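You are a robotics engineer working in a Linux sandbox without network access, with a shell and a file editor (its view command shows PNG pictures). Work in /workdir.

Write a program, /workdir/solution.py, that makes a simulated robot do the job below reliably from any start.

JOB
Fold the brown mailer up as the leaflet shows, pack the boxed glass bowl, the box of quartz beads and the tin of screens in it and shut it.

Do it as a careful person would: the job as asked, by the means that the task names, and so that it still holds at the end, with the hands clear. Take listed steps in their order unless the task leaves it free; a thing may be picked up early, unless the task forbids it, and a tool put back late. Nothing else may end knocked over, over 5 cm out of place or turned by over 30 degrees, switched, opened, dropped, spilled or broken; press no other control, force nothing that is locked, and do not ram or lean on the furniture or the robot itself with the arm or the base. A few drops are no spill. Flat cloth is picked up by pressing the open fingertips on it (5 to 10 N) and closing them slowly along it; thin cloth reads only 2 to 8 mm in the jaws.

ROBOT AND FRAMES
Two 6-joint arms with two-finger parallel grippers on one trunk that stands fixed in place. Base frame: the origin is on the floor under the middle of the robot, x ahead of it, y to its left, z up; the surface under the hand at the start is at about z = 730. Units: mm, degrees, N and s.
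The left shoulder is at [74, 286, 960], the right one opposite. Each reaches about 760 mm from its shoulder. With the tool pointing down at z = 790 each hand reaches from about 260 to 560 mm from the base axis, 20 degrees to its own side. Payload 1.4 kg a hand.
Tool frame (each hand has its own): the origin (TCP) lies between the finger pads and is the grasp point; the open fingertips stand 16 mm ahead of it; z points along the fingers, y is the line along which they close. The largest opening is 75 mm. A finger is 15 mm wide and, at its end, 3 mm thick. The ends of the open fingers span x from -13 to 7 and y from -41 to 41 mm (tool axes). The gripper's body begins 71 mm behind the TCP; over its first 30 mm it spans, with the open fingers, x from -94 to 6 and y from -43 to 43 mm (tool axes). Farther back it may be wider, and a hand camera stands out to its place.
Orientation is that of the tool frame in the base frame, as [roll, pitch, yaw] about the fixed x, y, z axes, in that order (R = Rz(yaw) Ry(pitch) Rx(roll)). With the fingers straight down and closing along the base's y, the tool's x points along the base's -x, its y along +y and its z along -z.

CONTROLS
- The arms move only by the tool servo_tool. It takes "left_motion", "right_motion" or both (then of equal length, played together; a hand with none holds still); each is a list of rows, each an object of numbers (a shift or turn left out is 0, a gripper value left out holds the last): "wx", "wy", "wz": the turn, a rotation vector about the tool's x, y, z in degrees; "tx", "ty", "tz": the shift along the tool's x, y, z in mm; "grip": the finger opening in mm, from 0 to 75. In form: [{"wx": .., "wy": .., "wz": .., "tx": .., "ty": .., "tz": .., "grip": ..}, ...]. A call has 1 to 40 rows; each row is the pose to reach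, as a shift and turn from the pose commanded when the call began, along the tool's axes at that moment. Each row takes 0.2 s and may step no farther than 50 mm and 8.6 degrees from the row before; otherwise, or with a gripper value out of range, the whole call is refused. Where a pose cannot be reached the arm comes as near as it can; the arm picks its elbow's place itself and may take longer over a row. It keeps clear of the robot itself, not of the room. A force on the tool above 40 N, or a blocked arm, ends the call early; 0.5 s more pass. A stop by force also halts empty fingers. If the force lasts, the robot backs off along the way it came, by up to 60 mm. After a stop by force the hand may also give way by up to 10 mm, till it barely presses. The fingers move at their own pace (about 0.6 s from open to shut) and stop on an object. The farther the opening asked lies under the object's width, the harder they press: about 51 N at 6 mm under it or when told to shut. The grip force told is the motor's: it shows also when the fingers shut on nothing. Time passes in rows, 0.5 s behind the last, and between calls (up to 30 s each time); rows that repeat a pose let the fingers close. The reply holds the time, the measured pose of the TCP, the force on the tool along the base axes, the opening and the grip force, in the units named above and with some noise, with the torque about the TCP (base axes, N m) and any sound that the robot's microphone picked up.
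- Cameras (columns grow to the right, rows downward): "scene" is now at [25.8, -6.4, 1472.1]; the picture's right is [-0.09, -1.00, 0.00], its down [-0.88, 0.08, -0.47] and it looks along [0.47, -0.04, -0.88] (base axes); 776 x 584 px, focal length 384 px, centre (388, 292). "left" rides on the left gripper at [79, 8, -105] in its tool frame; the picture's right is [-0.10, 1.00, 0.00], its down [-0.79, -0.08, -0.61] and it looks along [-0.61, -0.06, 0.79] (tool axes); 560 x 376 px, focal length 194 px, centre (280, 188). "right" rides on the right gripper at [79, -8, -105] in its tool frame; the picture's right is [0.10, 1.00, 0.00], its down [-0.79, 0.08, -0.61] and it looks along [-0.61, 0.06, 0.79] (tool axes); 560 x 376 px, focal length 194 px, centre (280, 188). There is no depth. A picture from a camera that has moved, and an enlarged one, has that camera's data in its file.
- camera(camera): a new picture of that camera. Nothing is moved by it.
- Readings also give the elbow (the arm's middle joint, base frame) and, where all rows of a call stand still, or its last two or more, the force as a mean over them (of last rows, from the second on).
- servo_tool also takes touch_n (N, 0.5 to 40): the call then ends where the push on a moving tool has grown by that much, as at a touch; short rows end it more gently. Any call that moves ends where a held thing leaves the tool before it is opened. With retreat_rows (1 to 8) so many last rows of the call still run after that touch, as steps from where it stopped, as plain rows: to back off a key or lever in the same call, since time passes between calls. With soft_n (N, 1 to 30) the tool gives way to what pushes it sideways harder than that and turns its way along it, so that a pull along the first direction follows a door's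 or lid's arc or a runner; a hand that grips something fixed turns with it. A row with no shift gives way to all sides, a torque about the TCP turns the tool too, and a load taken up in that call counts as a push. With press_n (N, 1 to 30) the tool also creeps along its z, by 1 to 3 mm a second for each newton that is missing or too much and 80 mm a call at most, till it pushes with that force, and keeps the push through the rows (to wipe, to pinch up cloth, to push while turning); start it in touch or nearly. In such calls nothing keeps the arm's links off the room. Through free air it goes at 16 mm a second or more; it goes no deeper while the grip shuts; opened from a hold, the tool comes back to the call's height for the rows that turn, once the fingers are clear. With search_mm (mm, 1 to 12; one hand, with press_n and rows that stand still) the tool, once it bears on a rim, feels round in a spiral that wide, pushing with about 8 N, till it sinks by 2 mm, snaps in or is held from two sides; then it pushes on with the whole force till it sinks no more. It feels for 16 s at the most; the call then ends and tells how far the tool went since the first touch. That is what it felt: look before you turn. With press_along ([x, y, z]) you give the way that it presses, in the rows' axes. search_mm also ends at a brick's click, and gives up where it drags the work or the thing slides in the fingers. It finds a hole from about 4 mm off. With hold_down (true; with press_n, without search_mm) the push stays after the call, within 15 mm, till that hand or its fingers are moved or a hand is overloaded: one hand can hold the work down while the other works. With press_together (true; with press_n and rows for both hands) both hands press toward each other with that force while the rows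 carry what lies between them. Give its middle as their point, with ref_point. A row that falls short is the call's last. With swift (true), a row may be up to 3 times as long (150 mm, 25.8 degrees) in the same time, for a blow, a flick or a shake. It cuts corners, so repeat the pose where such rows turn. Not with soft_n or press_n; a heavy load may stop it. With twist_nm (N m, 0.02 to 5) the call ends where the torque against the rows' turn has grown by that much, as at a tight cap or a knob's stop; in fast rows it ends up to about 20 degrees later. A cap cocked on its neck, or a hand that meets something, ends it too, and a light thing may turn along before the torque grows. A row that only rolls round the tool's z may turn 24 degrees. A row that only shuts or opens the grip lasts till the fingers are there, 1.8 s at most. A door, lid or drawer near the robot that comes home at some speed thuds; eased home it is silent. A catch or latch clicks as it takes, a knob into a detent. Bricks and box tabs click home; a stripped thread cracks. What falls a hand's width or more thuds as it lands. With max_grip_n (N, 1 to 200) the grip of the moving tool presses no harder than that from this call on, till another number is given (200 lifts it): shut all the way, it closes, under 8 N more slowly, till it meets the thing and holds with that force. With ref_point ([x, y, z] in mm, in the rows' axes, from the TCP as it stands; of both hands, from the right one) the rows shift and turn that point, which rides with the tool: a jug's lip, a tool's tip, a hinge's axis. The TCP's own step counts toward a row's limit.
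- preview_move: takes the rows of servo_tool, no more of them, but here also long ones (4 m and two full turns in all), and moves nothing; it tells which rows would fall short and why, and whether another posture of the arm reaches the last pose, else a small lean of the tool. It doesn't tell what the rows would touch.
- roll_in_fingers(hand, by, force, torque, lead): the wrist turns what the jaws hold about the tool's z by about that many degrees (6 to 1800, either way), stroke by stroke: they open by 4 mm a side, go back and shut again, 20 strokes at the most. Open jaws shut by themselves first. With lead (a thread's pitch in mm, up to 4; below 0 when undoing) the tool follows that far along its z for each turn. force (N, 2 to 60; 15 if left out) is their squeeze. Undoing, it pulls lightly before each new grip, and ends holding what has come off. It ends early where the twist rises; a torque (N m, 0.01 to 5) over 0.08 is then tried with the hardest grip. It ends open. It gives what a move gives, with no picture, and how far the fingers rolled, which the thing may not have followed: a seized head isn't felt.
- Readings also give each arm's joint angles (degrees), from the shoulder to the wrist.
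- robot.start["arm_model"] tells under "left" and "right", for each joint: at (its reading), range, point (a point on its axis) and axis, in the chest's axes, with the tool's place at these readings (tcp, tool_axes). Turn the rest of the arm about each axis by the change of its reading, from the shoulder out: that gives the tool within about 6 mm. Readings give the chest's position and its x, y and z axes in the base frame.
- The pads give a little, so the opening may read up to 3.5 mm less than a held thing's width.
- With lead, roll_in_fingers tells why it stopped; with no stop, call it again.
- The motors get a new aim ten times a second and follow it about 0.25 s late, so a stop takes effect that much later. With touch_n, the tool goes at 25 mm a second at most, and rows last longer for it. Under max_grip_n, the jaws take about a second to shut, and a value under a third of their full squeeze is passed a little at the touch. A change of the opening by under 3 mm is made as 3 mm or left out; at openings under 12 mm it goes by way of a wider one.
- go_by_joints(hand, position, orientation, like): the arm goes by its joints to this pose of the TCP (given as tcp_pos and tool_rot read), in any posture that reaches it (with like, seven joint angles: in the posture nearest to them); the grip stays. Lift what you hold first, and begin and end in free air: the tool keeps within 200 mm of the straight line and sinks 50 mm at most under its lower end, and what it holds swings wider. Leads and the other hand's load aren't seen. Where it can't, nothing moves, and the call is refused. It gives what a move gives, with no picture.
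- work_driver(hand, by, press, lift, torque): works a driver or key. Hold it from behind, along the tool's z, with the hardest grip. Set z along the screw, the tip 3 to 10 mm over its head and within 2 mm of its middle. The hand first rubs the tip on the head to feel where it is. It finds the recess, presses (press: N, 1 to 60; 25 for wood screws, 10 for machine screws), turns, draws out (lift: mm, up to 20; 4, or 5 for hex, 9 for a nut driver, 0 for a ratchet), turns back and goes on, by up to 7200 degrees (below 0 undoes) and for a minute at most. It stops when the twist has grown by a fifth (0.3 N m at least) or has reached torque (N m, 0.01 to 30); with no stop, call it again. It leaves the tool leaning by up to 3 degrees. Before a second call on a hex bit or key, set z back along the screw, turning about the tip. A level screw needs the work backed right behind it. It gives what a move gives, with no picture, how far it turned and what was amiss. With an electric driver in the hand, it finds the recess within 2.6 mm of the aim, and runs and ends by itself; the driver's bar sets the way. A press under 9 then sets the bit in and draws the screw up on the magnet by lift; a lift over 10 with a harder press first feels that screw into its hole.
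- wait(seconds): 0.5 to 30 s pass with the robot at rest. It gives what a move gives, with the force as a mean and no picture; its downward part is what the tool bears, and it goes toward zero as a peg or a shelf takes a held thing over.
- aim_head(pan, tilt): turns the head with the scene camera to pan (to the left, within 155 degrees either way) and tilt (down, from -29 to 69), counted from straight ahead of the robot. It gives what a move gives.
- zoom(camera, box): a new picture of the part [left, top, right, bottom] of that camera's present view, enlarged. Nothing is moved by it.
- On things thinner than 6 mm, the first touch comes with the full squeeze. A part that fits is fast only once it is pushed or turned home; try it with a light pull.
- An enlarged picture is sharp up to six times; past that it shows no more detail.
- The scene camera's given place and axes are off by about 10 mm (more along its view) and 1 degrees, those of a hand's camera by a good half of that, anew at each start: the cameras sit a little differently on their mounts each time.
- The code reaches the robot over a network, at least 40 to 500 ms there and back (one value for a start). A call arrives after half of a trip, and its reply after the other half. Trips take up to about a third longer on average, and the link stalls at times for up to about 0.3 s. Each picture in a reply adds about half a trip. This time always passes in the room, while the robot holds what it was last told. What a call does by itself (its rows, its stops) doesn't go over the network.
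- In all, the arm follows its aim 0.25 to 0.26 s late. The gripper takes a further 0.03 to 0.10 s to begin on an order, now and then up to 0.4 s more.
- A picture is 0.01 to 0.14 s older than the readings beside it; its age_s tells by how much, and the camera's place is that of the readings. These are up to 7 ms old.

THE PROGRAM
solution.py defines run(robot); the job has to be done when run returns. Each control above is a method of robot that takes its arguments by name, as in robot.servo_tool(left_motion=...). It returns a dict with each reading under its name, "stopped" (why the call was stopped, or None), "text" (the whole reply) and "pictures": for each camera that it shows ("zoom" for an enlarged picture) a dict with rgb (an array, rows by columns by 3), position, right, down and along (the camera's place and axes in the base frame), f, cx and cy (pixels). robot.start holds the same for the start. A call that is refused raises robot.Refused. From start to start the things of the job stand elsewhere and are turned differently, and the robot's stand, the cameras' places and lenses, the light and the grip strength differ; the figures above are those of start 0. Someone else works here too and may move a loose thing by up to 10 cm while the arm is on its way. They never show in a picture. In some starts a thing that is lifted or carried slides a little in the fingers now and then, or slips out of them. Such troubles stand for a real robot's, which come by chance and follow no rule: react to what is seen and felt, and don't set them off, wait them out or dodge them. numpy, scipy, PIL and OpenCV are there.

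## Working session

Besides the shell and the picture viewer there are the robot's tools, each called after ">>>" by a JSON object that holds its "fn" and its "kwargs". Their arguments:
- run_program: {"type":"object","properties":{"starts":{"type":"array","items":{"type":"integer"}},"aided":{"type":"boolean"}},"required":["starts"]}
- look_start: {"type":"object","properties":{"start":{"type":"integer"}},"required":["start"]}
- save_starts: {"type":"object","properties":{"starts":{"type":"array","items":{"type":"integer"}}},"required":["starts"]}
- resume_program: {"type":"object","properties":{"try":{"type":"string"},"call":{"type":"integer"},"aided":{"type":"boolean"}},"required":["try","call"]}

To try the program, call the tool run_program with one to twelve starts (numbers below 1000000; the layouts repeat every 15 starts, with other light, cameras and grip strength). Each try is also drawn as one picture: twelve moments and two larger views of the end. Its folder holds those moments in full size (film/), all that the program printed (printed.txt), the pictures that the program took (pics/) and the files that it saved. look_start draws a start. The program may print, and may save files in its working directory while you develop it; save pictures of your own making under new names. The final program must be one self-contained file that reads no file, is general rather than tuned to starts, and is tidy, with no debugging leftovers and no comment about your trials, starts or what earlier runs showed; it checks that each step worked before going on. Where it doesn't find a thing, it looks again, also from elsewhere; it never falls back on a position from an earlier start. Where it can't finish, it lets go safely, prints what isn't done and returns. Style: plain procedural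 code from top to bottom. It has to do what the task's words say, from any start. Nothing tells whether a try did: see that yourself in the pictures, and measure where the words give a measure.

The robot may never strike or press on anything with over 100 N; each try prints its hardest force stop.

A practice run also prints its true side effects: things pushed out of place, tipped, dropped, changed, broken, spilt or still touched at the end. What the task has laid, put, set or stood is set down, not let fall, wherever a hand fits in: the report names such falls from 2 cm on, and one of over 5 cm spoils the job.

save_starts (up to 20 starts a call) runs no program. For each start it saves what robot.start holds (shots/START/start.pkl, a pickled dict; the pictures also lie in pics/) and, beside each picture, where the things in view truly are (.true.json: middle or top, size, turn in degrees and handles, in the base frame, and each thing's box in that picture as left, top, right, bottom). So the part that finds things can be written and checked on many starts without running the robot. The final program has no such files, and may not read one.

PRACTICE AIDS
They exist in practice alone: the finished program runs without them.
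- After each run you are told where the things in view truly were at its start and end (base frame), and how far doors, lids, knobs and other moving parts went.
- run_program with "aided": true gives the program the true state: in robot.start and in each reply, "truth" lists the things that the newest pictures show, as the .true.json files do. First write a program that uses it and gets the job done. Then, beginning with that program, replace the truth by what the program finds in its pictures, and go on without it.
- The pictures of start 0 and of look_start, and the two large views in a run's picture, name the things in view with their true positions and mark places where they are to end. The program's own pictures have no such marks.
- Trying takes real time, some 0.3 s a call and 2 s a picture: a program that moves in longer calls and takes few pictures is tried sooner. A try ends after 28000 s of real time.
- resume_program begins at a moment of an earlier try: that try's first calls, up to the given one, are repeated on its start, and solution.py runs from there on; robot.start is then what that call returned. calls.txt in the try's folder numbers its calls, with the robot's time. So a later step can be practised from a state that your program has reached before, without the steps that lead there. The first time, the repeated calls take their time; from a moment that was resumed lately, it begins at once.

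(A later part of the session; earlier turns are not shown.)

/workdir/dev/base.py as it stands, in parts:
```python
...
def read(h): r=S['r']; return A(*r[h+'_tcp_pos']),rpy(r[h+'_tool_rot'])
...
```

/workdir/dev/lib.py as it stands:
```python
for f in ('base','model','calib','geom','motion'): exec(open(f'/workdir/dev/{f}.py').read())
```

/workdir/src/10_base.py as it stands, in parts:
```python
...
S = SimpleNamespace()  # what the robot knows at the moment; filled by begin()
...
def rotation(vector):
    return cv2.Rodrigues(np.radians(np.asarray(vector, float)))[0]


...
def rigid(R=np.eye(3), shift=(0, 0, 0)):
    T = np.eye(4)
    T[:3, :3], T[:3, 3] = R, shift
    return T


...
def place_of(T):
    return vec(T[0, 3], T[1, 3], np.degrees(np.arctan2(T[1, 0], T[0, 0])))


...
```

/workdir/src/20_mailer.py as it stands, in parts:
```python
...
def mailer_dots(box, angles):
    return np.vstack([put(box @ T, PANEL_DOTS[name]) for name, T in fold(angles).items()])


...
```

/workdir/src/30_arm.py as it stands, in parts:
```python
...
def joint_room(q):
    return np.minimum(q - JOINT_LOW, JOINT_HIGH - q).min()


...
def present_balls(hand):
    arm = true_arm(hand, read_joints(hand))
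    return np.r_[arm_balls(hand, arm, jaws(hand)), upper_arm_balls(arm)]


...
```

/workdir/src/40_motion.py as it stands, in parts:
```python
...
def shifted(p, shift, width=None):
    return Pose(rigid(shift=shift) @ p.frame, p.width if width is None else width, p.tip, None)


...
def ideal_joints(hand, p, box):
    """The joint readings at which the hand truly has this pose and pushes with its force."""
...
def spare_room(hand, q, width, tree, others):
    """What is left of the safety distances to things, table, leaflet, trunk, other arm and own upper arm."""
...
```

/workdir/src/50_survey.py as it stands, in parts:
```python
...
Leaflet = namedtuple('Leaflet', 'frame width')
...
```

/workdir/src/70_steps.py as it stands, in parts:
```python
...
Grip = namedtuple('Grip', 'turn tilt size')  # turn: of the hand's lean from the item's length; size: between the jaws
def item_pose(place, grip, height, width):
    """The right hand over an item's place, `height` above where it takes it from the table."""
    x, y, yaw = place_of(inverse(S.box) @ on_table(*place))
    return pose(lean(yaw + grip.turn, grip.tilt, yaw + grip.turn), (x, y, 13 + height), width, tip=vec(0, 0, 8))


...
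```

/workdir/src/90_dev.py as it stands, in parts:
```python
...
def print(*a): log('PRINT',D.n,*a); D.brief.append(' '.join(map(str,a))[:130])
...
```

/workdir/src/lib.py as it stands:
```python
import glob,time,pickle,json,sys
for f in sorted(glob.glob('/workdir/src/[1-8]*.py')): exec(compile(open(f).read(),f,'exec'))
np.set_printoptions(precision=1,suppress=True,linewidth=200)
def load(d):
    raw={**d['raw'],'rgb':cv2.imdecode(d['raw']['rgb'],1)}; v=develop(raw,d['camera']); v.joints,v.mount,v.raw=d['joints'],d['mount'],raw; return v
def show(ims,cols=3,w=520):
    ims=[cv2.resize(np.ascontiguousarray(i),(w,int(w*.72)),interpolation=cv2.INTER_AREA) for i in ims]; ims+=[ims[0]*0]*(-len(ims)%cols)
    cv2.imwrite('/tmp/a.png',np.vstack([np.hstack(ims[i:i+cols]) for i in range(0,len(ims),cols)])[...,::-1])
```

```bash
cd /workdir; awk '/STEP.*crease the front/{p=1} /STEP.*fold the left ears/{p=0} p' runs/083_start18/log.txt | sed 's/  */ /g' | grep -v "lift_off\|hold_down:1128\|leave_lid" | cut -c1-135 | head -75; grep SURVEY runs/083_start18/log.txt
```

```text
STEP 175 crease the front wall clock 402 real 591 cpu 34 [405.4 213.5 12.5]
TRY 1 crease the front wall
177 take_lid:1157 l [101 84 139] e [-2 2 0] F [3 2 1] w49.9 ROOM2
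178 take_lid:1158 l [ 96 84 141] e [ 0 1 -1] F [ 7 2 -1] w2.2 Lw=0 ROOM2
LOOK 7 180 ok e [-0.1 0.5 -0.4] front=0-2 back=80+3 0s 
181 travel hold_down:1127<break_front_crease:1363 r back=80 lid=3 box[432 118 0] 0s
183 hold_down:1129 r [-73 -10 3] e [-3 -5 -5] F [-5 -5 19] w0.0 
184 break_front_crease:1364 l [-54 84 220] e [-8 -3 -2] F [3 0 1] w2.2 front=-2 back=64 box[393 115 1]t49 
186 break_front_crease:1366 l [ 22 84 196] e [-8 -4 4] F [-8 -1 2] w2.2 front=-24 back=60 lid=7 box[405 115 1]t29 
189 break_front_crease:1368 r [-103 -80 75] e [ 0 -1 0] F [ 2 5 -2] w0.0 
190 break_front_crease:1369 l [ 76 84 144] e [-1 -1 2] F [-9 -3 1] w2.2 back=81 box[428 123 -1]t1 
LOOK 8 195 WRONG e [ 0.4 0.5 -0.4] front=-9-6 back=74-0 0s 
TRY 2 crease the front wall
197 take_lid:1157 l [100 84 140] e [-1 -2 -4] F [-9 -1 1] w49.9 ROOM-20
198 take_lid:1158 l [ 96 84 141] e [-1 1 -2] F [ 7 1 -1] w2.2 back=78 box[441 118 3]t1 ROOM-20
LOOK 9 200 ok e [1. 1.5 0.3] front=-9-3 back=81+1 0s 
201 travel hold_down:1127<break_front_crease:1363 r back=81 box[437 118 1]t1 0s
203 hold_down:1129 r [-73 -10 3] e [-2 -2 -4] F [-1 -3 15] w0.0 front=-2 
204 break_front_crease:1364 l [-54 84 220] e [ 0 1 -2] F [ 5 -1 -3] w2.2 front=22 Rfe=2 back=74 lid=-3 box[416 120 2]t48 
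206 break_front_crease:1366 l [ 22 84 196] e [-1 0 -1] F [-1 -2 0] w2.2 front=18 lid=0 box[432 121 2]t27 
209 break_front_crease:1368 r [-103 -80 75] e [2 1 0] F [ 2 4 -2] w0.0 
210 break_front_crease:1369 l [ 76 84 144] e [0 0 2] F [-7 -2 1] w2.2 back=80 box[440 122 2]t3 
214 travel stand_by:584<fold_walls:1822 r box[442 124 3] 0s
LOOK 10 215 ok e [0.8 0.5 0.4] front=10-2 back=75+0 0s 
TRY 3 crease the front wall
217 take_lid:1157 l [ 99 84 140] e [-2 2 0] F [-11 -1 1] w49.9 ROOM-13
218 take_lid:1158 l [ 96 84 141] e [1 0 1] F [7 1 2] w2.2 back=77 lid=2 box[454 119 6]t1 ROOM-16
LOOK 11 220 ok e [1. 1. 0.5] front=10-2 back=82+2 0s 
221 travel hold_down:1127<break_front_crease:1363 r back=82 box[442 116 1] 0s
223 hold_down:1129 r [-73 -10 3] e [-1 -3 -4] F [ 0 0 12] w0.0 front=4 
224 break_front_crease:1364 l [-54 84 220] e [-1 -1 -2] F [ 4 2 -2] w2.2 front=42 back=73 lid=-2 box[421 116 1]t49 
226 break_front_crease:1366 l [ 22 84 196] e [-1 0 0] F [-5 -1 -1] w2.2 front=25 lid=1 box[435 116 1]t26 
229 break_front_crease:1368 r [-103 -80 75] e [0 0 0] F [ 3 4 -2] w0.0 
230 break_front_crease:1369 l [ 76 84 144] e [-1 0 0] F [-7 -1 0] w2.2 back=82 box[444 118 2]t1 
LOOK 12 235 ok e [ 0.3 0.3 -0.3] front=22-2 back=75+0 0s 
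STEP 235 raise the front wall clock 583 real 924 cpu 39 [447.2 119.7 2.4]
TRY 1 raise the front wall
237 travel hold_down:1127<raise_front_wall:1389 l back=73 0s
239 hold_down:1129 l [ 7 -9 3] e [-1 3 -2] F [-2 2 18] w0.0 
240 raise_front_wall:1390 r [-135 -62 5] e [-2 0 1] F [-1 0 3] w0.0 
242 raise_front_wall:1391 r [-20 -62 29] e [ 3 -3 -1] F [-4 -3 14] w0.0 Lfe=-21 front=145 Rfe=-21 back=72 box[450 118 5] 
243 wait Lfe=-28 front=147 Rfe=-28
244 raise_front_wall:1393 r [-92 -92 100] e [0 0 0] F [ 2 4 -1] w0.0 Lfe=-13 front=87 Rfe=-13 
LOOK 13 250 ok e [ 0.8 0.5 -0.4] front=87-1 back=72+2 Lfe=-13+0 Rfe=-13-1 0s 
STEP 250 fold the right ears in clock 634 real 1023 cpu 40 [450.7 118.2 4.3]
TRY 1 fold the right ears in
253 hold_down:1129 l [-10 20 3] e [-1 1 -1] F [-2 0 16] w0.0 
255 fold_ears:1419 r [ -93 -136 13] e [-2 0 2] F [-3 -1 4] w0.0 
256 fold_ears:1420 r [-35 -64 16] e [-4 2 0] F [ 5 1 -1] w0.0 front=82 Rfe=150 back=70 box[452 120 6] 
258 fold_ears:1422 r [ -33 -130 16] e [-1 -2 -2] F [ 5 1 -3] w0.0 Rfe=88 
259 fold_ears:1423 r [ -33 -200 66] e [ 1 -1 -2] F [ 1 1 -2] w0.0 
261 fold_ears:1419 r [ 85 -142 13] e [-1 0 2] F [-7 -1 3] w0.0 
262 fold_ears:1420 r [ 39 -64 22] e [4 1 5] F [-6 -3 3] w0.0 back=66 Rbe=136 
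264 fold_ears:1422 r [ 37 -130 24] e [ 2 -1 0] F [-7 -1 2] w0.0 Rbe=80 
265 fold_ears:1423 r [ 37 -200 74] e [ 0 0 -1] F [ 1 0 -2] w0.0 
LOOK 14 270 ok e [0.4 0.5 0. ] front=82-1 back=66+2 Lfe=-13+0 Rfe=88+1 Rbe=80-0 1s 
STEP 270 move the mailer clock 689 real 1135 cpu 42 [452.7 120.2 5.7]
TRY 1 move the mailer
272 take_lid:1157 l [117 84 134] e [ 0 -6 -2] F [-9 0 1] w50.2 ROOM-18
273 take_lid:1158 l [ 96 84 141] e [ 0 -1 1] F [-3 -1 -1] w2.6 back=75 box[458 121 8]t1 ROOM-18
LOOK 15 279 ok e [ 0.4 0.7 -0.6] front=82-1 back=74+1 Lfe=-13-0 Rfe=88-0 Rbe=80-0 0s 
TRY 2 move the mailer
281 take_lid:1157 l [ 99 84 140] e [ 1 -4 -5] F [-7 -2 2] w50.2 back=73 ROOM-20
282 take_lid:1158 l [ 96 84 141] e [-1 -5 -5] F [6 1 0] w2.2 back=77 lid=4 box[469 112 4] ROOM-21
LOOK 16 288 ok e [ 0.1 0.7 -0.5] front=82-0 back=74+1 Lfe=-13-0 Rfe=88-0 Rbe=80-0 0s 
SURVEY [457.5 259.5   0. ] [480.3 261.   -2. ] leaflet [644.4  91.5 730. ] 4.0 table [ 309.3 -349.3] [890. 559.]
```

```bash
cd /workdir; awk '/^STEP 270/{p=1} p' runs/083_start18/log.txt | sed 's/  */ /g' | head -22 | cut -c1-135; grep "^STEP" runs/083_start18/log.txt | sed 's/  */ /g; s/clock.*cpu//' | tail -n +7 | cut -c6- | paste -sd'|'; grep "^STEP" runs/083_start16/log.txt | sed 's/  */ /g; s/clock.*cpu//' | tail -n +5 | cut -c6- | paste -sd'|'; sed -n '/^def fit_errors/,$p' src/55_calib.py | head -60
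```

```text
STEP 270 move the mailer clock 689 real 1135 cpu 42 [452.7 120.2 5.7]
TRY 1 move the mailer
272 take_lid:1157 l [117 84 134] e [ 0 -6 -2] F [-9 0 1] w50.2 ROOM-18
273 take_lid:1158 l [ 96 84 141] e [ 0 -1 1] F [-3 -1 -1] w2.6 back=75 box[458 121 8]t1 ROOM-18
275 leave_lid:1164 l [ 96 84 141] e [ 1 -1 0] F [ 0 0 -1] w45.4 box[458 114 2] 
276 leave_lid:1165 l [ 96 154 161] e [1 0 0] F [9 3 0] w45.4 ROOM-14
LOOK 15 279 ok e [ 0.4 0.7 -0.6] front=82-1 back=74+1 Lfe=-13-0 Rfe=88-0 Rbe=80-0 0s 
TRY 2 move the mailer
281 take_lid:1157 l [ 99 84 140] e [ 1 -4 -5] F [-7 -2 2] w50.2 back=73 ROOM-20
282 take_lid:1158 l [ 96 84 141] e [-1 -5 -5] F [6 1 0] w2.2 back=77 lid=4 box[469 112 4] ROOM-21
284 leave_lid:1164 l [ 96 84 141] e [ 0 0 -1] F [8 2 0] w45.4 back=74 lid=1 box[458 114 1] 
285 leave_lid:1165 l [ 96 154 161] e [ 1 -2 0] F [ 1 0 -1] w45.4 ROOM-14
LOOK 16 288 ok e [ 0.1 0.7 -0.5] front=82-0 back=74+1 Lfe=-13-0 Rfe=88-0 Rbe=80-0 0s 
STEP 288 fold the left ears in clock 738 real 1230 cpu 44 [458. 115. 1.2]
TRY 1 fold the left ears in
290 hold_down:1128 r [-10 -20 3] e [0 0 1] F [-6 -7 2] w0.0 
291 hold_down:1129 r [-10 -20 3] e [-3 -1 -4] F [-4 -3 15] w0.0 
293 fold_ears:1419 l [-93 136 12] e [-5 4 3] F [-3 9 8] w0.0 front=80 back=73 box[460 112 2] 
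294 fold_ears:1420 l [-36 64 18] e [-5 -3 0] F [ 4 2 -2] w0.0 Lfe=148 
296 fold_ears:1422 l [-34 130 19] e [1 1 1] F [ 1 -1 0] w0.0 Lfe=87 
297 fold_ears:1423 l [-34 200 69] e [ 1 -2 -1] F [-1 -1 -2] w0.0 
299 fold_ears:1419 l [ 84 142 13] e [-2 0 -1] F [-8 -3 1] w0.0 
235 raise the front wall  39 [447.2 119.7 2.4]|250 fold the right ears in  40 [450.7 118.2 4.3]|270 move the mailer  42 [452.7 120.2 5.7]|288 fold the left ears in  44 [458. 115. 1.2]|308 move the mailer  46 [460. 112.2 1.7]|326 crease the left side wall  48 [464. 115.8 3. ]|343 move the mailer  49 [461.3 118.6 2.7]|361 crease the right side wall  52 [461.5 117.5 2.6]|378 move the mailer  53 [459.5 116. 2.6]|396 lock the right side wall  56 [462.5 117. 3. ]|424 move the mailer  58 [460.5 120.5 3.4]|433 lock the left side wall  58 [448.5 115. 0. ]|456 move the mailer  60 [447.5 118.2 -1.6]|465 pack the boxed glass bowl  60 [444.7 13.5 0.2]|483 pack the box of quartz beads  62 [445.2 13. 0.3]|500 pack the tin of screens  64 [455. 17. -3.4]|517 move the mailer  66 [455. 17. -3.6]|527 fold the left wing  66 [453.5 12.8 -1.8]|546 fold the right wing  67 [457.5 11.6 -2.3]|565 fold the tuck flap  68 [459.5 14.1 -2.3]|579 shut the lid  69 [460.8 14.1 -2.5]
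246 crease the front wall  33 [359.7 138.7 8.7]|266 raise the front wall  34 [387. 115.6 -3.8]|281 move the mailer  35 [389.5 114.1 -2.2]|299 fold the right ears in  37 [397.2 104.3 -7.8]|319 fold the left ears in  38 [397.7 104.8 -7.5]|339 crease the left side wall  39 [398.2 102.8 -7.3]|356 crease the right side wall  40 [397.7 108.8 -7.8]|373 lock the right side wall  41 [395.7 108.3 -7.1]|401 move the mailer  43 [398.4 110.9 -7.4]|410 lock the left side wall  44 [406.3 111.7 -0.5]|433 move the mailer  46 [407.7 113.2 -1.4]|442 pack the boxed glass bowl  46 [390.5 10.5 -8. ]|459 pack the box of quartz beads  48 [385. -14.8 -5.4]|476 pack the tin of screens  50 [390.3 -13.3 -7.7]|494 fold the left wing  52 [391. -13.3 -7.7]|513 fold the right wing  53 [391.7 -15.3 -7. ]|532 fold the tuck flap  54 [392.9 -14.7 -6.4]|548 shut the lid  55 [395.1 -32.7 -0.4]
def fit_errors():
    """Fits both arms' errors, and the head camera's place beside them, to the hands' pictures of the blank."""
    tips = {hand: tip_pixel(views) if len(views) > 3 else None for hand, views in S.views.items()}
    middle = S.box[:3, 3]

    def world_change(values):
        return nudge(vec(values[0], values[1], 0, 0, 0, values[2]), middle)

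    @functools.lru_cache(16)
    def hand_misses(hand, values):
        error = S.error[hand] = vec(*values[3:])
        misses = []
        for view in S.views[hand]:
            tool = true_arm(hand, view.joints).tool
            change = world_change(values) @ view.camera @ inverse(tool @ view.mount @ nudge(error[12:]))
            misses += [put(change, put(tool, TIP)) - put(tool, TIP), 5 * rotation_vector(change[:3, :3])]
        if tips[hand] is not None:
            view = S.views[hand][0]
            misses.append((project(view, SEEN_TIP, view.mount @ nudge(error[12:])) - tips[hand]) * (2, 1.5))
        misses = np.concatenate(misses + [[0]])
        return np.r_[(error - USUAL_ERROR) / ERROR_SPREAD * .6, misses / np.sqrt((1 + np.hypot(1, misses)) / 2)]

    def all_misses(values):
        return np.r_[values[:3] / (40, 40, 3), hand_misses('left', tuple(values[:21])),
                     hand_misses('right', (*values[:3], *values[21:]))]

    values = least_squares(all_misses, np.r_[0, 0, 0, S.error['left'], S.error['right']], method='lm', ftol=1e-4).x
    S.error = {'left': values[3:21], 'right': values[21:]}
    change = world_change(values)
    for view in S.views['left'] + S.views['right']:
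        view.camera = change @ view.camera
    S.scene_error, S.box = change @ S.scene_error, change @ S.box
    S.table = put(change, np.insert(S.table, 2, 0, axis=1))[:, :2]
    S.leaflet = Leaflet(change @ S.leaflet.frame, S.leaflet.width)
    S.items = {name: place_of(change @ on_table(*place)) for name, place in S.items.items()}


def viewpoints(hand, lowest):
    """Poses, with their joint angles, from which the hand's camera sees much of the blank."""
    random = np.random.default_rng(len(S.views[hand]))
    tree, others, view = obstacle_tree(), present_balls(OTHER[hand]), S.start_view[hand]
    found = []
    for _ in range(4000):
        point = vec(*random.uniform((-200, -330), (200, 200)), lowest + random.uniform(0, 70))
        p = pose(lean(random.uniform(0, 360), random.uniform(0, 55), random.uniform(0, 360)), point)
        if joint_room(joints_of(hand, S.box @ p.frame)) < 12:
            continue
        camera = p.frame @ view.mount
        pixels = project(view, OUTLINE, camera)
        seen = (np.abs(pixels - view.centre) < view.centre - 15).all(axis=1)
        seen &= (pixels[:, 1] < view.centre[1] + np.abs(pixels[:, 0] - view.centre[0]) - 40)
        seen &= np.linalg.norm(OUTLINE - camera[:3, 3], axis=1) < lowest + 350
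        q = joints_for(hand, p)
        if seen.sum() > 210 and spare_room(hand, q, 0, tree, others).min() > lowest / 6:
            found.append((p, q))
        if len(found) == 40:
            break
    return found
```

```bash
cd /workdir; awk '/^STEP 442/{p=1} /^STEP 494/{p=0} /^STEP 548/{p=1} p' runs/083_start16/log.txt | sed 's/  */ /g' | cut -c1-150 | grep -v "^TRY\|^ITEM"; python3 - <<'E'
exec(open('/workdir/src/lib.py').read())
for s in (16,18):
    c=pickle.load(open(f'/workdir/runs/083_start{s}/at shut the lid.pkl','rb')); print(c['S']['table'].round().tolist(), place_of(c['S']['leaflet'][0]),c['S']['leaflet'][1], c['D']['things'].get('mailer leaflet'))
E
```

```text
STEP 442 pack the boxed glass bowl clock 980 real 1535 cpu 46 [390.5 10.5 -8. ]
HANDITEM 446 boxed glass bowl [ 394. -154.9 -17. ] [-1. -1.2 0.4]
447 pick_up:1589 r [ 27 -162 24] e [-1 0 1] F [-1 -1 2] w75.1 
448 pick_up:1592 r [ 27 -162 13] e [-1 0 1] F [1 0 4] w75.1 
449 pick_up:1593 r [ 27 -162 13] e [-1 1 1] F [0 0 1] w60.9 
450 pick_up:1597 r [ 27 -162 41] e [-1 -1 -2] F [ 0 1 -4] w60.9 
452 put_down:1613 r [ -3 -51 17] e [ 3 11 15] F [-3 0 12] w60.9 Ri=87 Rt=93 
453 put_down:1614 r [ -3 -51 15] e [ 3 13 16] F [-1 0 14] w60.9 
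454 put_down:1617 r [ -3 -51 16] e [ 4 12 13] F [1 2 9] w70.4 box[391 6 -8] 
455 put_down:1619 r [ -3 -51 101] e [-2 -1 -1] F [-1 1 -3] w70.7 box[386 -16 -5] 
LOOK 23 458 ok e [-0.5 0.9 -0. ] 0s 
STEP 459 pack the box of quartz beads clock 1007 real 1572 cpu 48 [385. -14.8 -5.4]
HANDITEM 463 box of quartz beads [ 291.4 -286.2 44.7] [-4.7 -0.1 -0.9]
464 pick_up:1589 r [ -66 -278 18] e [0 0 1] F [-2 -1 2] w75.1 
465 pick_up:1592 r [ -66 -278 13] e [0 1 1] F [0 0 2] w75.1 
466 pick_up:1593 r [ -66 -278 13] e [0 0 0] F [0 1 1] w49.6 
467 pick_up:1597 r [ -66 -278 41] e [-1 0 0] F [ 1 -1 -4] w49.6 
469 put_down:1613 r [-3 52 17] e [0 0 2] F [1 3 2] w49.6 lid=-4 
470 put_down:1614 r [-3 52 15] e [-1 0 2] F [-5 -4 3] w49.6 lid=-5 
471 put_down:1617 r [-3 52 16] e [-1 -1 2] F [0 1 0] w59.5 lid=-4 
472 put_down:1619 r [ -3 52 101] e [ 0 0 -3] F [ 0 0 -3] w59.5 lid=-2 box[390 -14 -8] 
LOOK 24 475 ok e [ 0.4 0.7 -0.4] 0s 
STEP 476 pack the tin of screens clock 1040 real 1615 cpu 50 [390.3 -13.3 -7.7]
THING MOVED 479 mailer leaflet [ 580. -273. 863. -88. 0.] [ 591. -266. 863. -90. 0.] pick_up:1578<pack:1647<pack_items:1859
HANDITEM 481 tin of screens [ 414.9 -264.8 63.9] [-6.4 2.1 0. ]
482 pick_up:1589 r [ 61 -246 17] e [-1 0 1] F [ 1 -1 3] w69.4 
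483 pick_up:1592 r [ 61 -246 13] e [-1 0 2] F [0 0 2] w69.4 
484 pick_up:1593 r [ 61 -246 13] e [0 0 2] F [ 0 1 -1] w42.8 
485 pick_up:1597 r [ 61 -246 41] e [ 0 -1 0] F [ 1 0 -3] w42.8 
 ! 487 the right forearm leant on something, up to 6 N
487 put_down:1613 r [-3 11 17] e [0 0 7] F [-2 -2 12] w42.8 
488 put_down:1614 r [-3 11 15] e [0 0 9] F [-6 -5 16] w42.8 
489 put_down:1617 r [-3 11 16] e [-1 -1 3] F [-1 -1 2] w53.0 
490 put_down:1619 r [ -3 11 101] e [-1 0 -2] F [ 3 3 -3] w53.0 
LOOK 25 493 ok e [ 1.1 0.7 -0.4] 0s 
STEP 548 shut the lid clock 1245 real 2072 cpu 55 [395.1 -32.7 -0.4]
550 shut_lid:1730 l [ 56 20 217] e [ 1 1 -2] F [ 8 -4 3] w40.1 
THING MOVED 552 box of quartz beads [399. 34. 742. 0. 0.] [403. 34. 742. 0. 0.] shut_lid:1733<close_mailer:1872
552 shut_lid:1733 l [-26 20 76] e [-4 3 0] F [-2 -2 11] w50.7 front=91 lid=72 tuck=105 box[398 -34 0] 
THING MOVED 553 box of quartz beads [403. 34. 742. 0. 0.] [387. 37. 742. 4. 0.] shut_lid:1737<close_mailer:1872
553 shut_lid:1737 l [-9 20 66] e [ 1 0 -3] F [ 4 -3 12] w75.1 front=89 lid=91 tuck=89 box[387 -30 5] 
555 shut_lid:1740 l [ -9 20 137] e [ 1 0 -4] F [-2 1 -1] w75.1 
LOOK 29 562 ok e [ 0.2 1.2 -0.6] lid=91-1 tuck=89+0 Lw=91+0 Rw=91+0 1s 
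PRINT 562 The mailer is folded, packed and shut.
END 562 clock 1291 real 2148 cpu 57 {'Ri': 86, 'Rfe': 90, 'Rt': 93, 'Li': 90, 'Ro': 90, 'Lt': 90, 'Lfe': 90, 'Lo': 90, 'Rbe': 90, 'front': 89, 'Lbe': 
[[184.0, -498.0], [731.0, -504.0], [741.0, 386.0], [194.0, 393.0]] [ 471.7 -281.4    1.6] 420 [ 591. -266.  863.  -90.    0.]
[[351.0, 546.0], [344.0, -345.0], [896.0, -349.0], [903.0, 541.0]] [ 674.3 -126.8    1.7] 420 [ 767. -126.  863.  -88.    0.]
```

```bash
cd /workdir; grep -h "put_down:1614\|put_down:1619" runs/083_start{18,22,23,24,27}/log.txt | sed 's/  */ /g' | grep "\[ *-3 " | cut -c4-110 | sed 's/put_down//' | paste - - | cut -c1-200; cat > /tmp/t2.py <<'E'
exec(open('/workdir/src/lib.py').read())
c=pickle.load(open(f'/workdir/runs/083_start24/at pack the boxed glass bowl.pkl','rb')); S.__dict__.update(c['S']); S.leaflet=Leaflet(*S.leaflet)
tree=cKDTree(mailer_dots(S.box,S.angles))
for name,y,size,heads in (('boxed glass bowl',-47,38,(180,0)),('boxed glass bowl',-51,62,(-90,90)),('box of quartz beads',48,36,(180,0)),('box of quartz beads',52,50,(-90,90)),('tin of screens',1,44,(-90,90,180))):
    for h in heads:
        out=[]
        for tilt in (15,22,30,40,50):
            g=Grip(0,tilt,size); place=place_of(S.box@rigid(rotation((0,0,h)),(-3,y,0))); p=item_pose(place,g,3,min(75,size+9))
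            q=ideal_joints('right',p,S.box); r=spare_room('right',q,p.width,tree,present_balls('left'))
            out.append(f'{tilt}: gap{r[0]+14.5:.0f} j{min(joint_room(q),joint_room(ideal_joints("right",shifted(p,(0,0,88)),S.box))):.0f} o{r[2:].min():.0f}')
        print(name[:12],size,h,' | '.join(out))
E
python3 /tmp/t2.py
```

```text
 :1614 r [ -3 -47 15] e [ 0 -1 3] F [-3 -1 6] w36.8 	 :1619 r [ -3 -47 101] e [ 0 -1 -2] F [-1 0 -2] w47.0 
 :1614 r [-3 52 15] e [ 1 -1 3] F [0 0 4] w49.3 	 :1619 r [ -3 52 101] e [ 0 1 -3] F [-3 -3 -3] w59.2 front=89 lid=-1 box[452 16 -3] 
 :1614 r [-3 0 15] e [0 1 3] F [0 0 4] w42.9 	 :1619 r [ -3 0 101] e [ 0 1 -2] F [ 0 0 -2] w52.8 
 :1614 r [ -3 -47 15] e [1 0 1] F [-1 0 2] w37.2 	 :1619 r [ -3 -47 101] e [ 1 0 -2] F [ 0 1 -3] w47.1 
 :1614 r [-3 48 15] e [-1 -2 1] F [-6 -7 2] w35.3 	 :1619 r [ -3 48 101] e [-1 0 -1] F [ 0 -1 -2] w45.2 
 :1614 r [-3 1 15] e [ 1 -2 2] F [-3 -3 2] w42.9 	 :1619 r [ -3 1 101] e [ 0 -1 -1] F [ 2 2 -2] w52.8 box[417 16 -3] 
 :1614 r [ -3 -47 15] e [-1 0 1] F [0 0 4] w37.0 	 :1619 r [ -3 -47 101] e [ 0 0 -3] F [ 0 0 -3] w47.0 
 :1614 r [-3 48 15] e [ 0 -1 0] F [-4 -5 2] w35.4 	 :1619 r [ -3 48 101] e [ 0 -1 -3] F [ 0 0 -2] w45.4 
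 :1614 r [-3 1 15] e [6 4 6] F [-1 -3 11] w43.2 	 :1619 r [ -3 1 101] e [ 0 0 -1] F [ 5 4 -1] w53.2 
 :1614 r [ -3 -47 15] e [0 1 1] F [0 0 2] w37.0 	 :1619 r [ -3 -47 101] e [-1 0 -2] F [ 1 0 -2] w46.9 
 :1614 r [-3 52 15] e [ 1 -1 2] F [-3 -2 1] w49.5 	 :1619 r [ -3 52 101] e [ 1 0 -3] F [ 0 1 -2] w59.4 lid=-1 box[425 14 -4] 
 :1614 r [-3 4 15] e [0 1 2] F [-3 -5 3] w42.9 	 :1619 r [ -3 4 101] e [ 0 0 -3] F [ 0 0 -2] w53.1 box[435 18 -8] 
 :1614 r [ 82 -556 12] e [-1 0 2] F [-3 0 4] w43.0 	 :1614 r [ -3 -47 15] e [-2 0 1] F [-1 0 2] w37.0 
 :1619 r [ -3 -47 101] e [-1 0 -2] F [-2 -2 -2] w46.9 	
boxed glass  38 180 15: gap-18 j42 o40 | 22: gap-0 j52 o40 | 30: gap-3 j62 o40 | 40: gap-3 j59 o40 | 50: gap-6 j51 o40
boxed glass  38 0 15: gap-24 j-28 o40 | 22: gap-31 j-30 o40 | 30: gap-31 j-34 o24 | 40: gap-29 j-38 o14 | 50: gap-28 j-43 o39
boxed glass  62 -90 15: gap-22 j39 o40 | 22: gap-23 j45 o40 | 30: gap-24 j53 o40 | 40: gap-15 j53 o40 | 50: gap-6 j43 o40
boxed glass  62 90 15: gap-22 j-9 o40 | 22: gap-19 j-12 o40 | 30: gap-15 j-16 o40 | 40: gap-14 j-24 o40 | 50: gap-8 j-37 o18
box of quart 36 180 15: gap-7 j28 o27 | 22: gap-0 j38 o17 | 30: gap-3 j49 o14 | 40: gap-3 j57 o25 | 50: gap-6 j48 o40
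box of quart 36 0 15: gap-16 j-19 o28 | 22: gap-27 j-22 o39 | 30: gap-18 j-34 o40 | 40: gap-4 j-49 o40 | 50: gap21 j-63 o40
box of quart 50 -90 15: gap-8 j27 o26 | 22: gap-15 j38 o40 | 30: gap-15 j50 o40 | 40: gap-15 j58 o40 | 50: gap-13 j50 o40
box of quart 50 90 15: gap-12 j-18 o20 | 22: gap3 j-24 o-1 | 30: gap7 j-36 o-22 | 40: gap15 j-51 o-38 | 50: gap26 j-64 o-32
tin of scree 44 -90 15: gap-18 j34 o40 | 22: gap-19 j43 o40 | 30: gap-19 j52 o40 | 40: gap-19 j56 o40 | 50: gap-18 j47 o40
tin of scree 44 90 15: gap-18 j-14 o40 | 22: gap-15 j-17 o40 | 30: gap-12 j-24 o22 | 40: gap8 j-31 o0 | 50: gap16 j-44 o-16
tin of scree 44 180 15: gap-15 j36 o40 | 22: gap4 j46 o40 | 30: gap4 j56 o40 | 40: gap4 j59 o40 | 50: gap-2 j51 o40
```

```bash
cd /workdir; awk '/^STEP.*fold the right ears/{p=1} /^STEP.*fold the left ears/{p=0} p' runs/083_start24/log.txt | sed 's/  */ /g' | cut -c1-150 | grep -v "lift_off\|hold_down"; for s in 16 22 23 24 27; do grep -h "^LOOK" runs/083_start$s/log.txt | sed 's/  */ /g; s/.*\] //; s/ [0-9]s *$//' | grep "Lbe" | head -1; done
```

```text
STEP 204 fold the right ears in clock 502 real 710 cpu 40 [404.9 117.7 3.3]
TRY 1 fold the right ears in
209 fold_ears:1419 r [ -89 -138 13] e [-2 0 2] F [-3 -1 4] w0.0 Rfe=-8 
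210 fold_ears:1420 r [-35 -64 16] e [-3 2 1] F [-2 -3 0] w0.0 Rfe=156 front=80 box[410 121 7] 
212 fold_ears:1422 r [ -33 -130 17] e [ 1 -1 -2] F [ 4 1 -4] w0.0 Rfe=91 
213 fold_ears:1423 r [ -33 -200 67] e [ 0 1 -1] F [ 0 1 -5] w0.0 
215 fold_ears:1419 r [ 85 -142 13] e [1 1 2] F [3 0 0] w0.0 Rbe=2 
216 fold_ears:1420 r [ 40 -64 23] e [6 2 5] F [-4 -3 2] w0.0 Rbe=27 
218 fold_ears:1422 r [ 37 -130 25] e [ 2 -1 0] F [-7 -2 3] w0.0 
219 fold_ears:1423 r [ 37 -200 75] e [ 1 -1 -2] F [ 6 1 -2] w0.0 
LOOK 9 224 ok e [-0.2 1.1 -0.8] front=80-1 back=70+1 Lfe=-10-1 Rfe=91-0 Rbe=27-1 1s 
TRY 2 fold the right ears in
229 fold_ears:1419 r [ 64 -145 19] e [0 1 2] F [ 0 -1 2] w0.0 
230 fold_ears:1420 r [ 40 -64 23] e [3 2 4] F [-5 -4 4] w0.0 Rbe=146 back=66 
232 fold_ears:1422 r [ 38 -130 25] e [1 0 1] F [-2 0 2] w0.0 Rbe=85 
233 fold_ears:1423 r [ 38 -200 75] e [ 0 0 -3] F [ 0 0 -3] w0.0 
LOOK 10 238 ok e [-0.2 1.1 -0.8] front=80-1 back=66+1 Lfe=-9-1 Rfe=91-0 Rbe=85-1 1s 
STEP 238 move the mailer clock 591 real 835 cpu 42 [410.4 122.5 6.5]
TRY 1 move the mailer
240 take_lid:1157 l [117 84 134] e [0 2 0] F [0 0 0] w49.8 
241 take_lid:1158 l [ 96 84 141] e [ 0 -1 -2] F [6 0 0] w2.3 back=73 
243 leave_lid:1164 l [ 96 84 141] e [-1 1 -2] F [ 5 2 -1] w45.2 box[411 115 1] 
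244 leave_lid:1165 l [ 96 154 161] e [ 1 -1 1] F [-8 -4 0] w45.2 
LOOK 11 247 WRONG e [-0.3 0.1 -0. ] front=80+18 back=74+2 Lfe=-9-3 Rfe=91+2 Rbe=85+0 0s 
front=81-0 back=66+2 Lfe=87-0 Lbe=83-0 Rfe=87-2 Rbe=85-1
front=81-1 back=65+1 Lfe=90-1 Lbe=83-1 Rfe=90+1 Rbe=84+0
front=78-0 back=66+1 Lfe=87+1 Lbe=81+0 Rfe=90-0 Rbe=82-0
front=78-1 back=67+1 Lfe=87+0 Lbe=82+0 Rfe=91+0 Rbe=85-0
front=79-1 back=66+1 Lfe=86+1 Lbe=82+0 Rfe=90-0 Rbe=82-0
```

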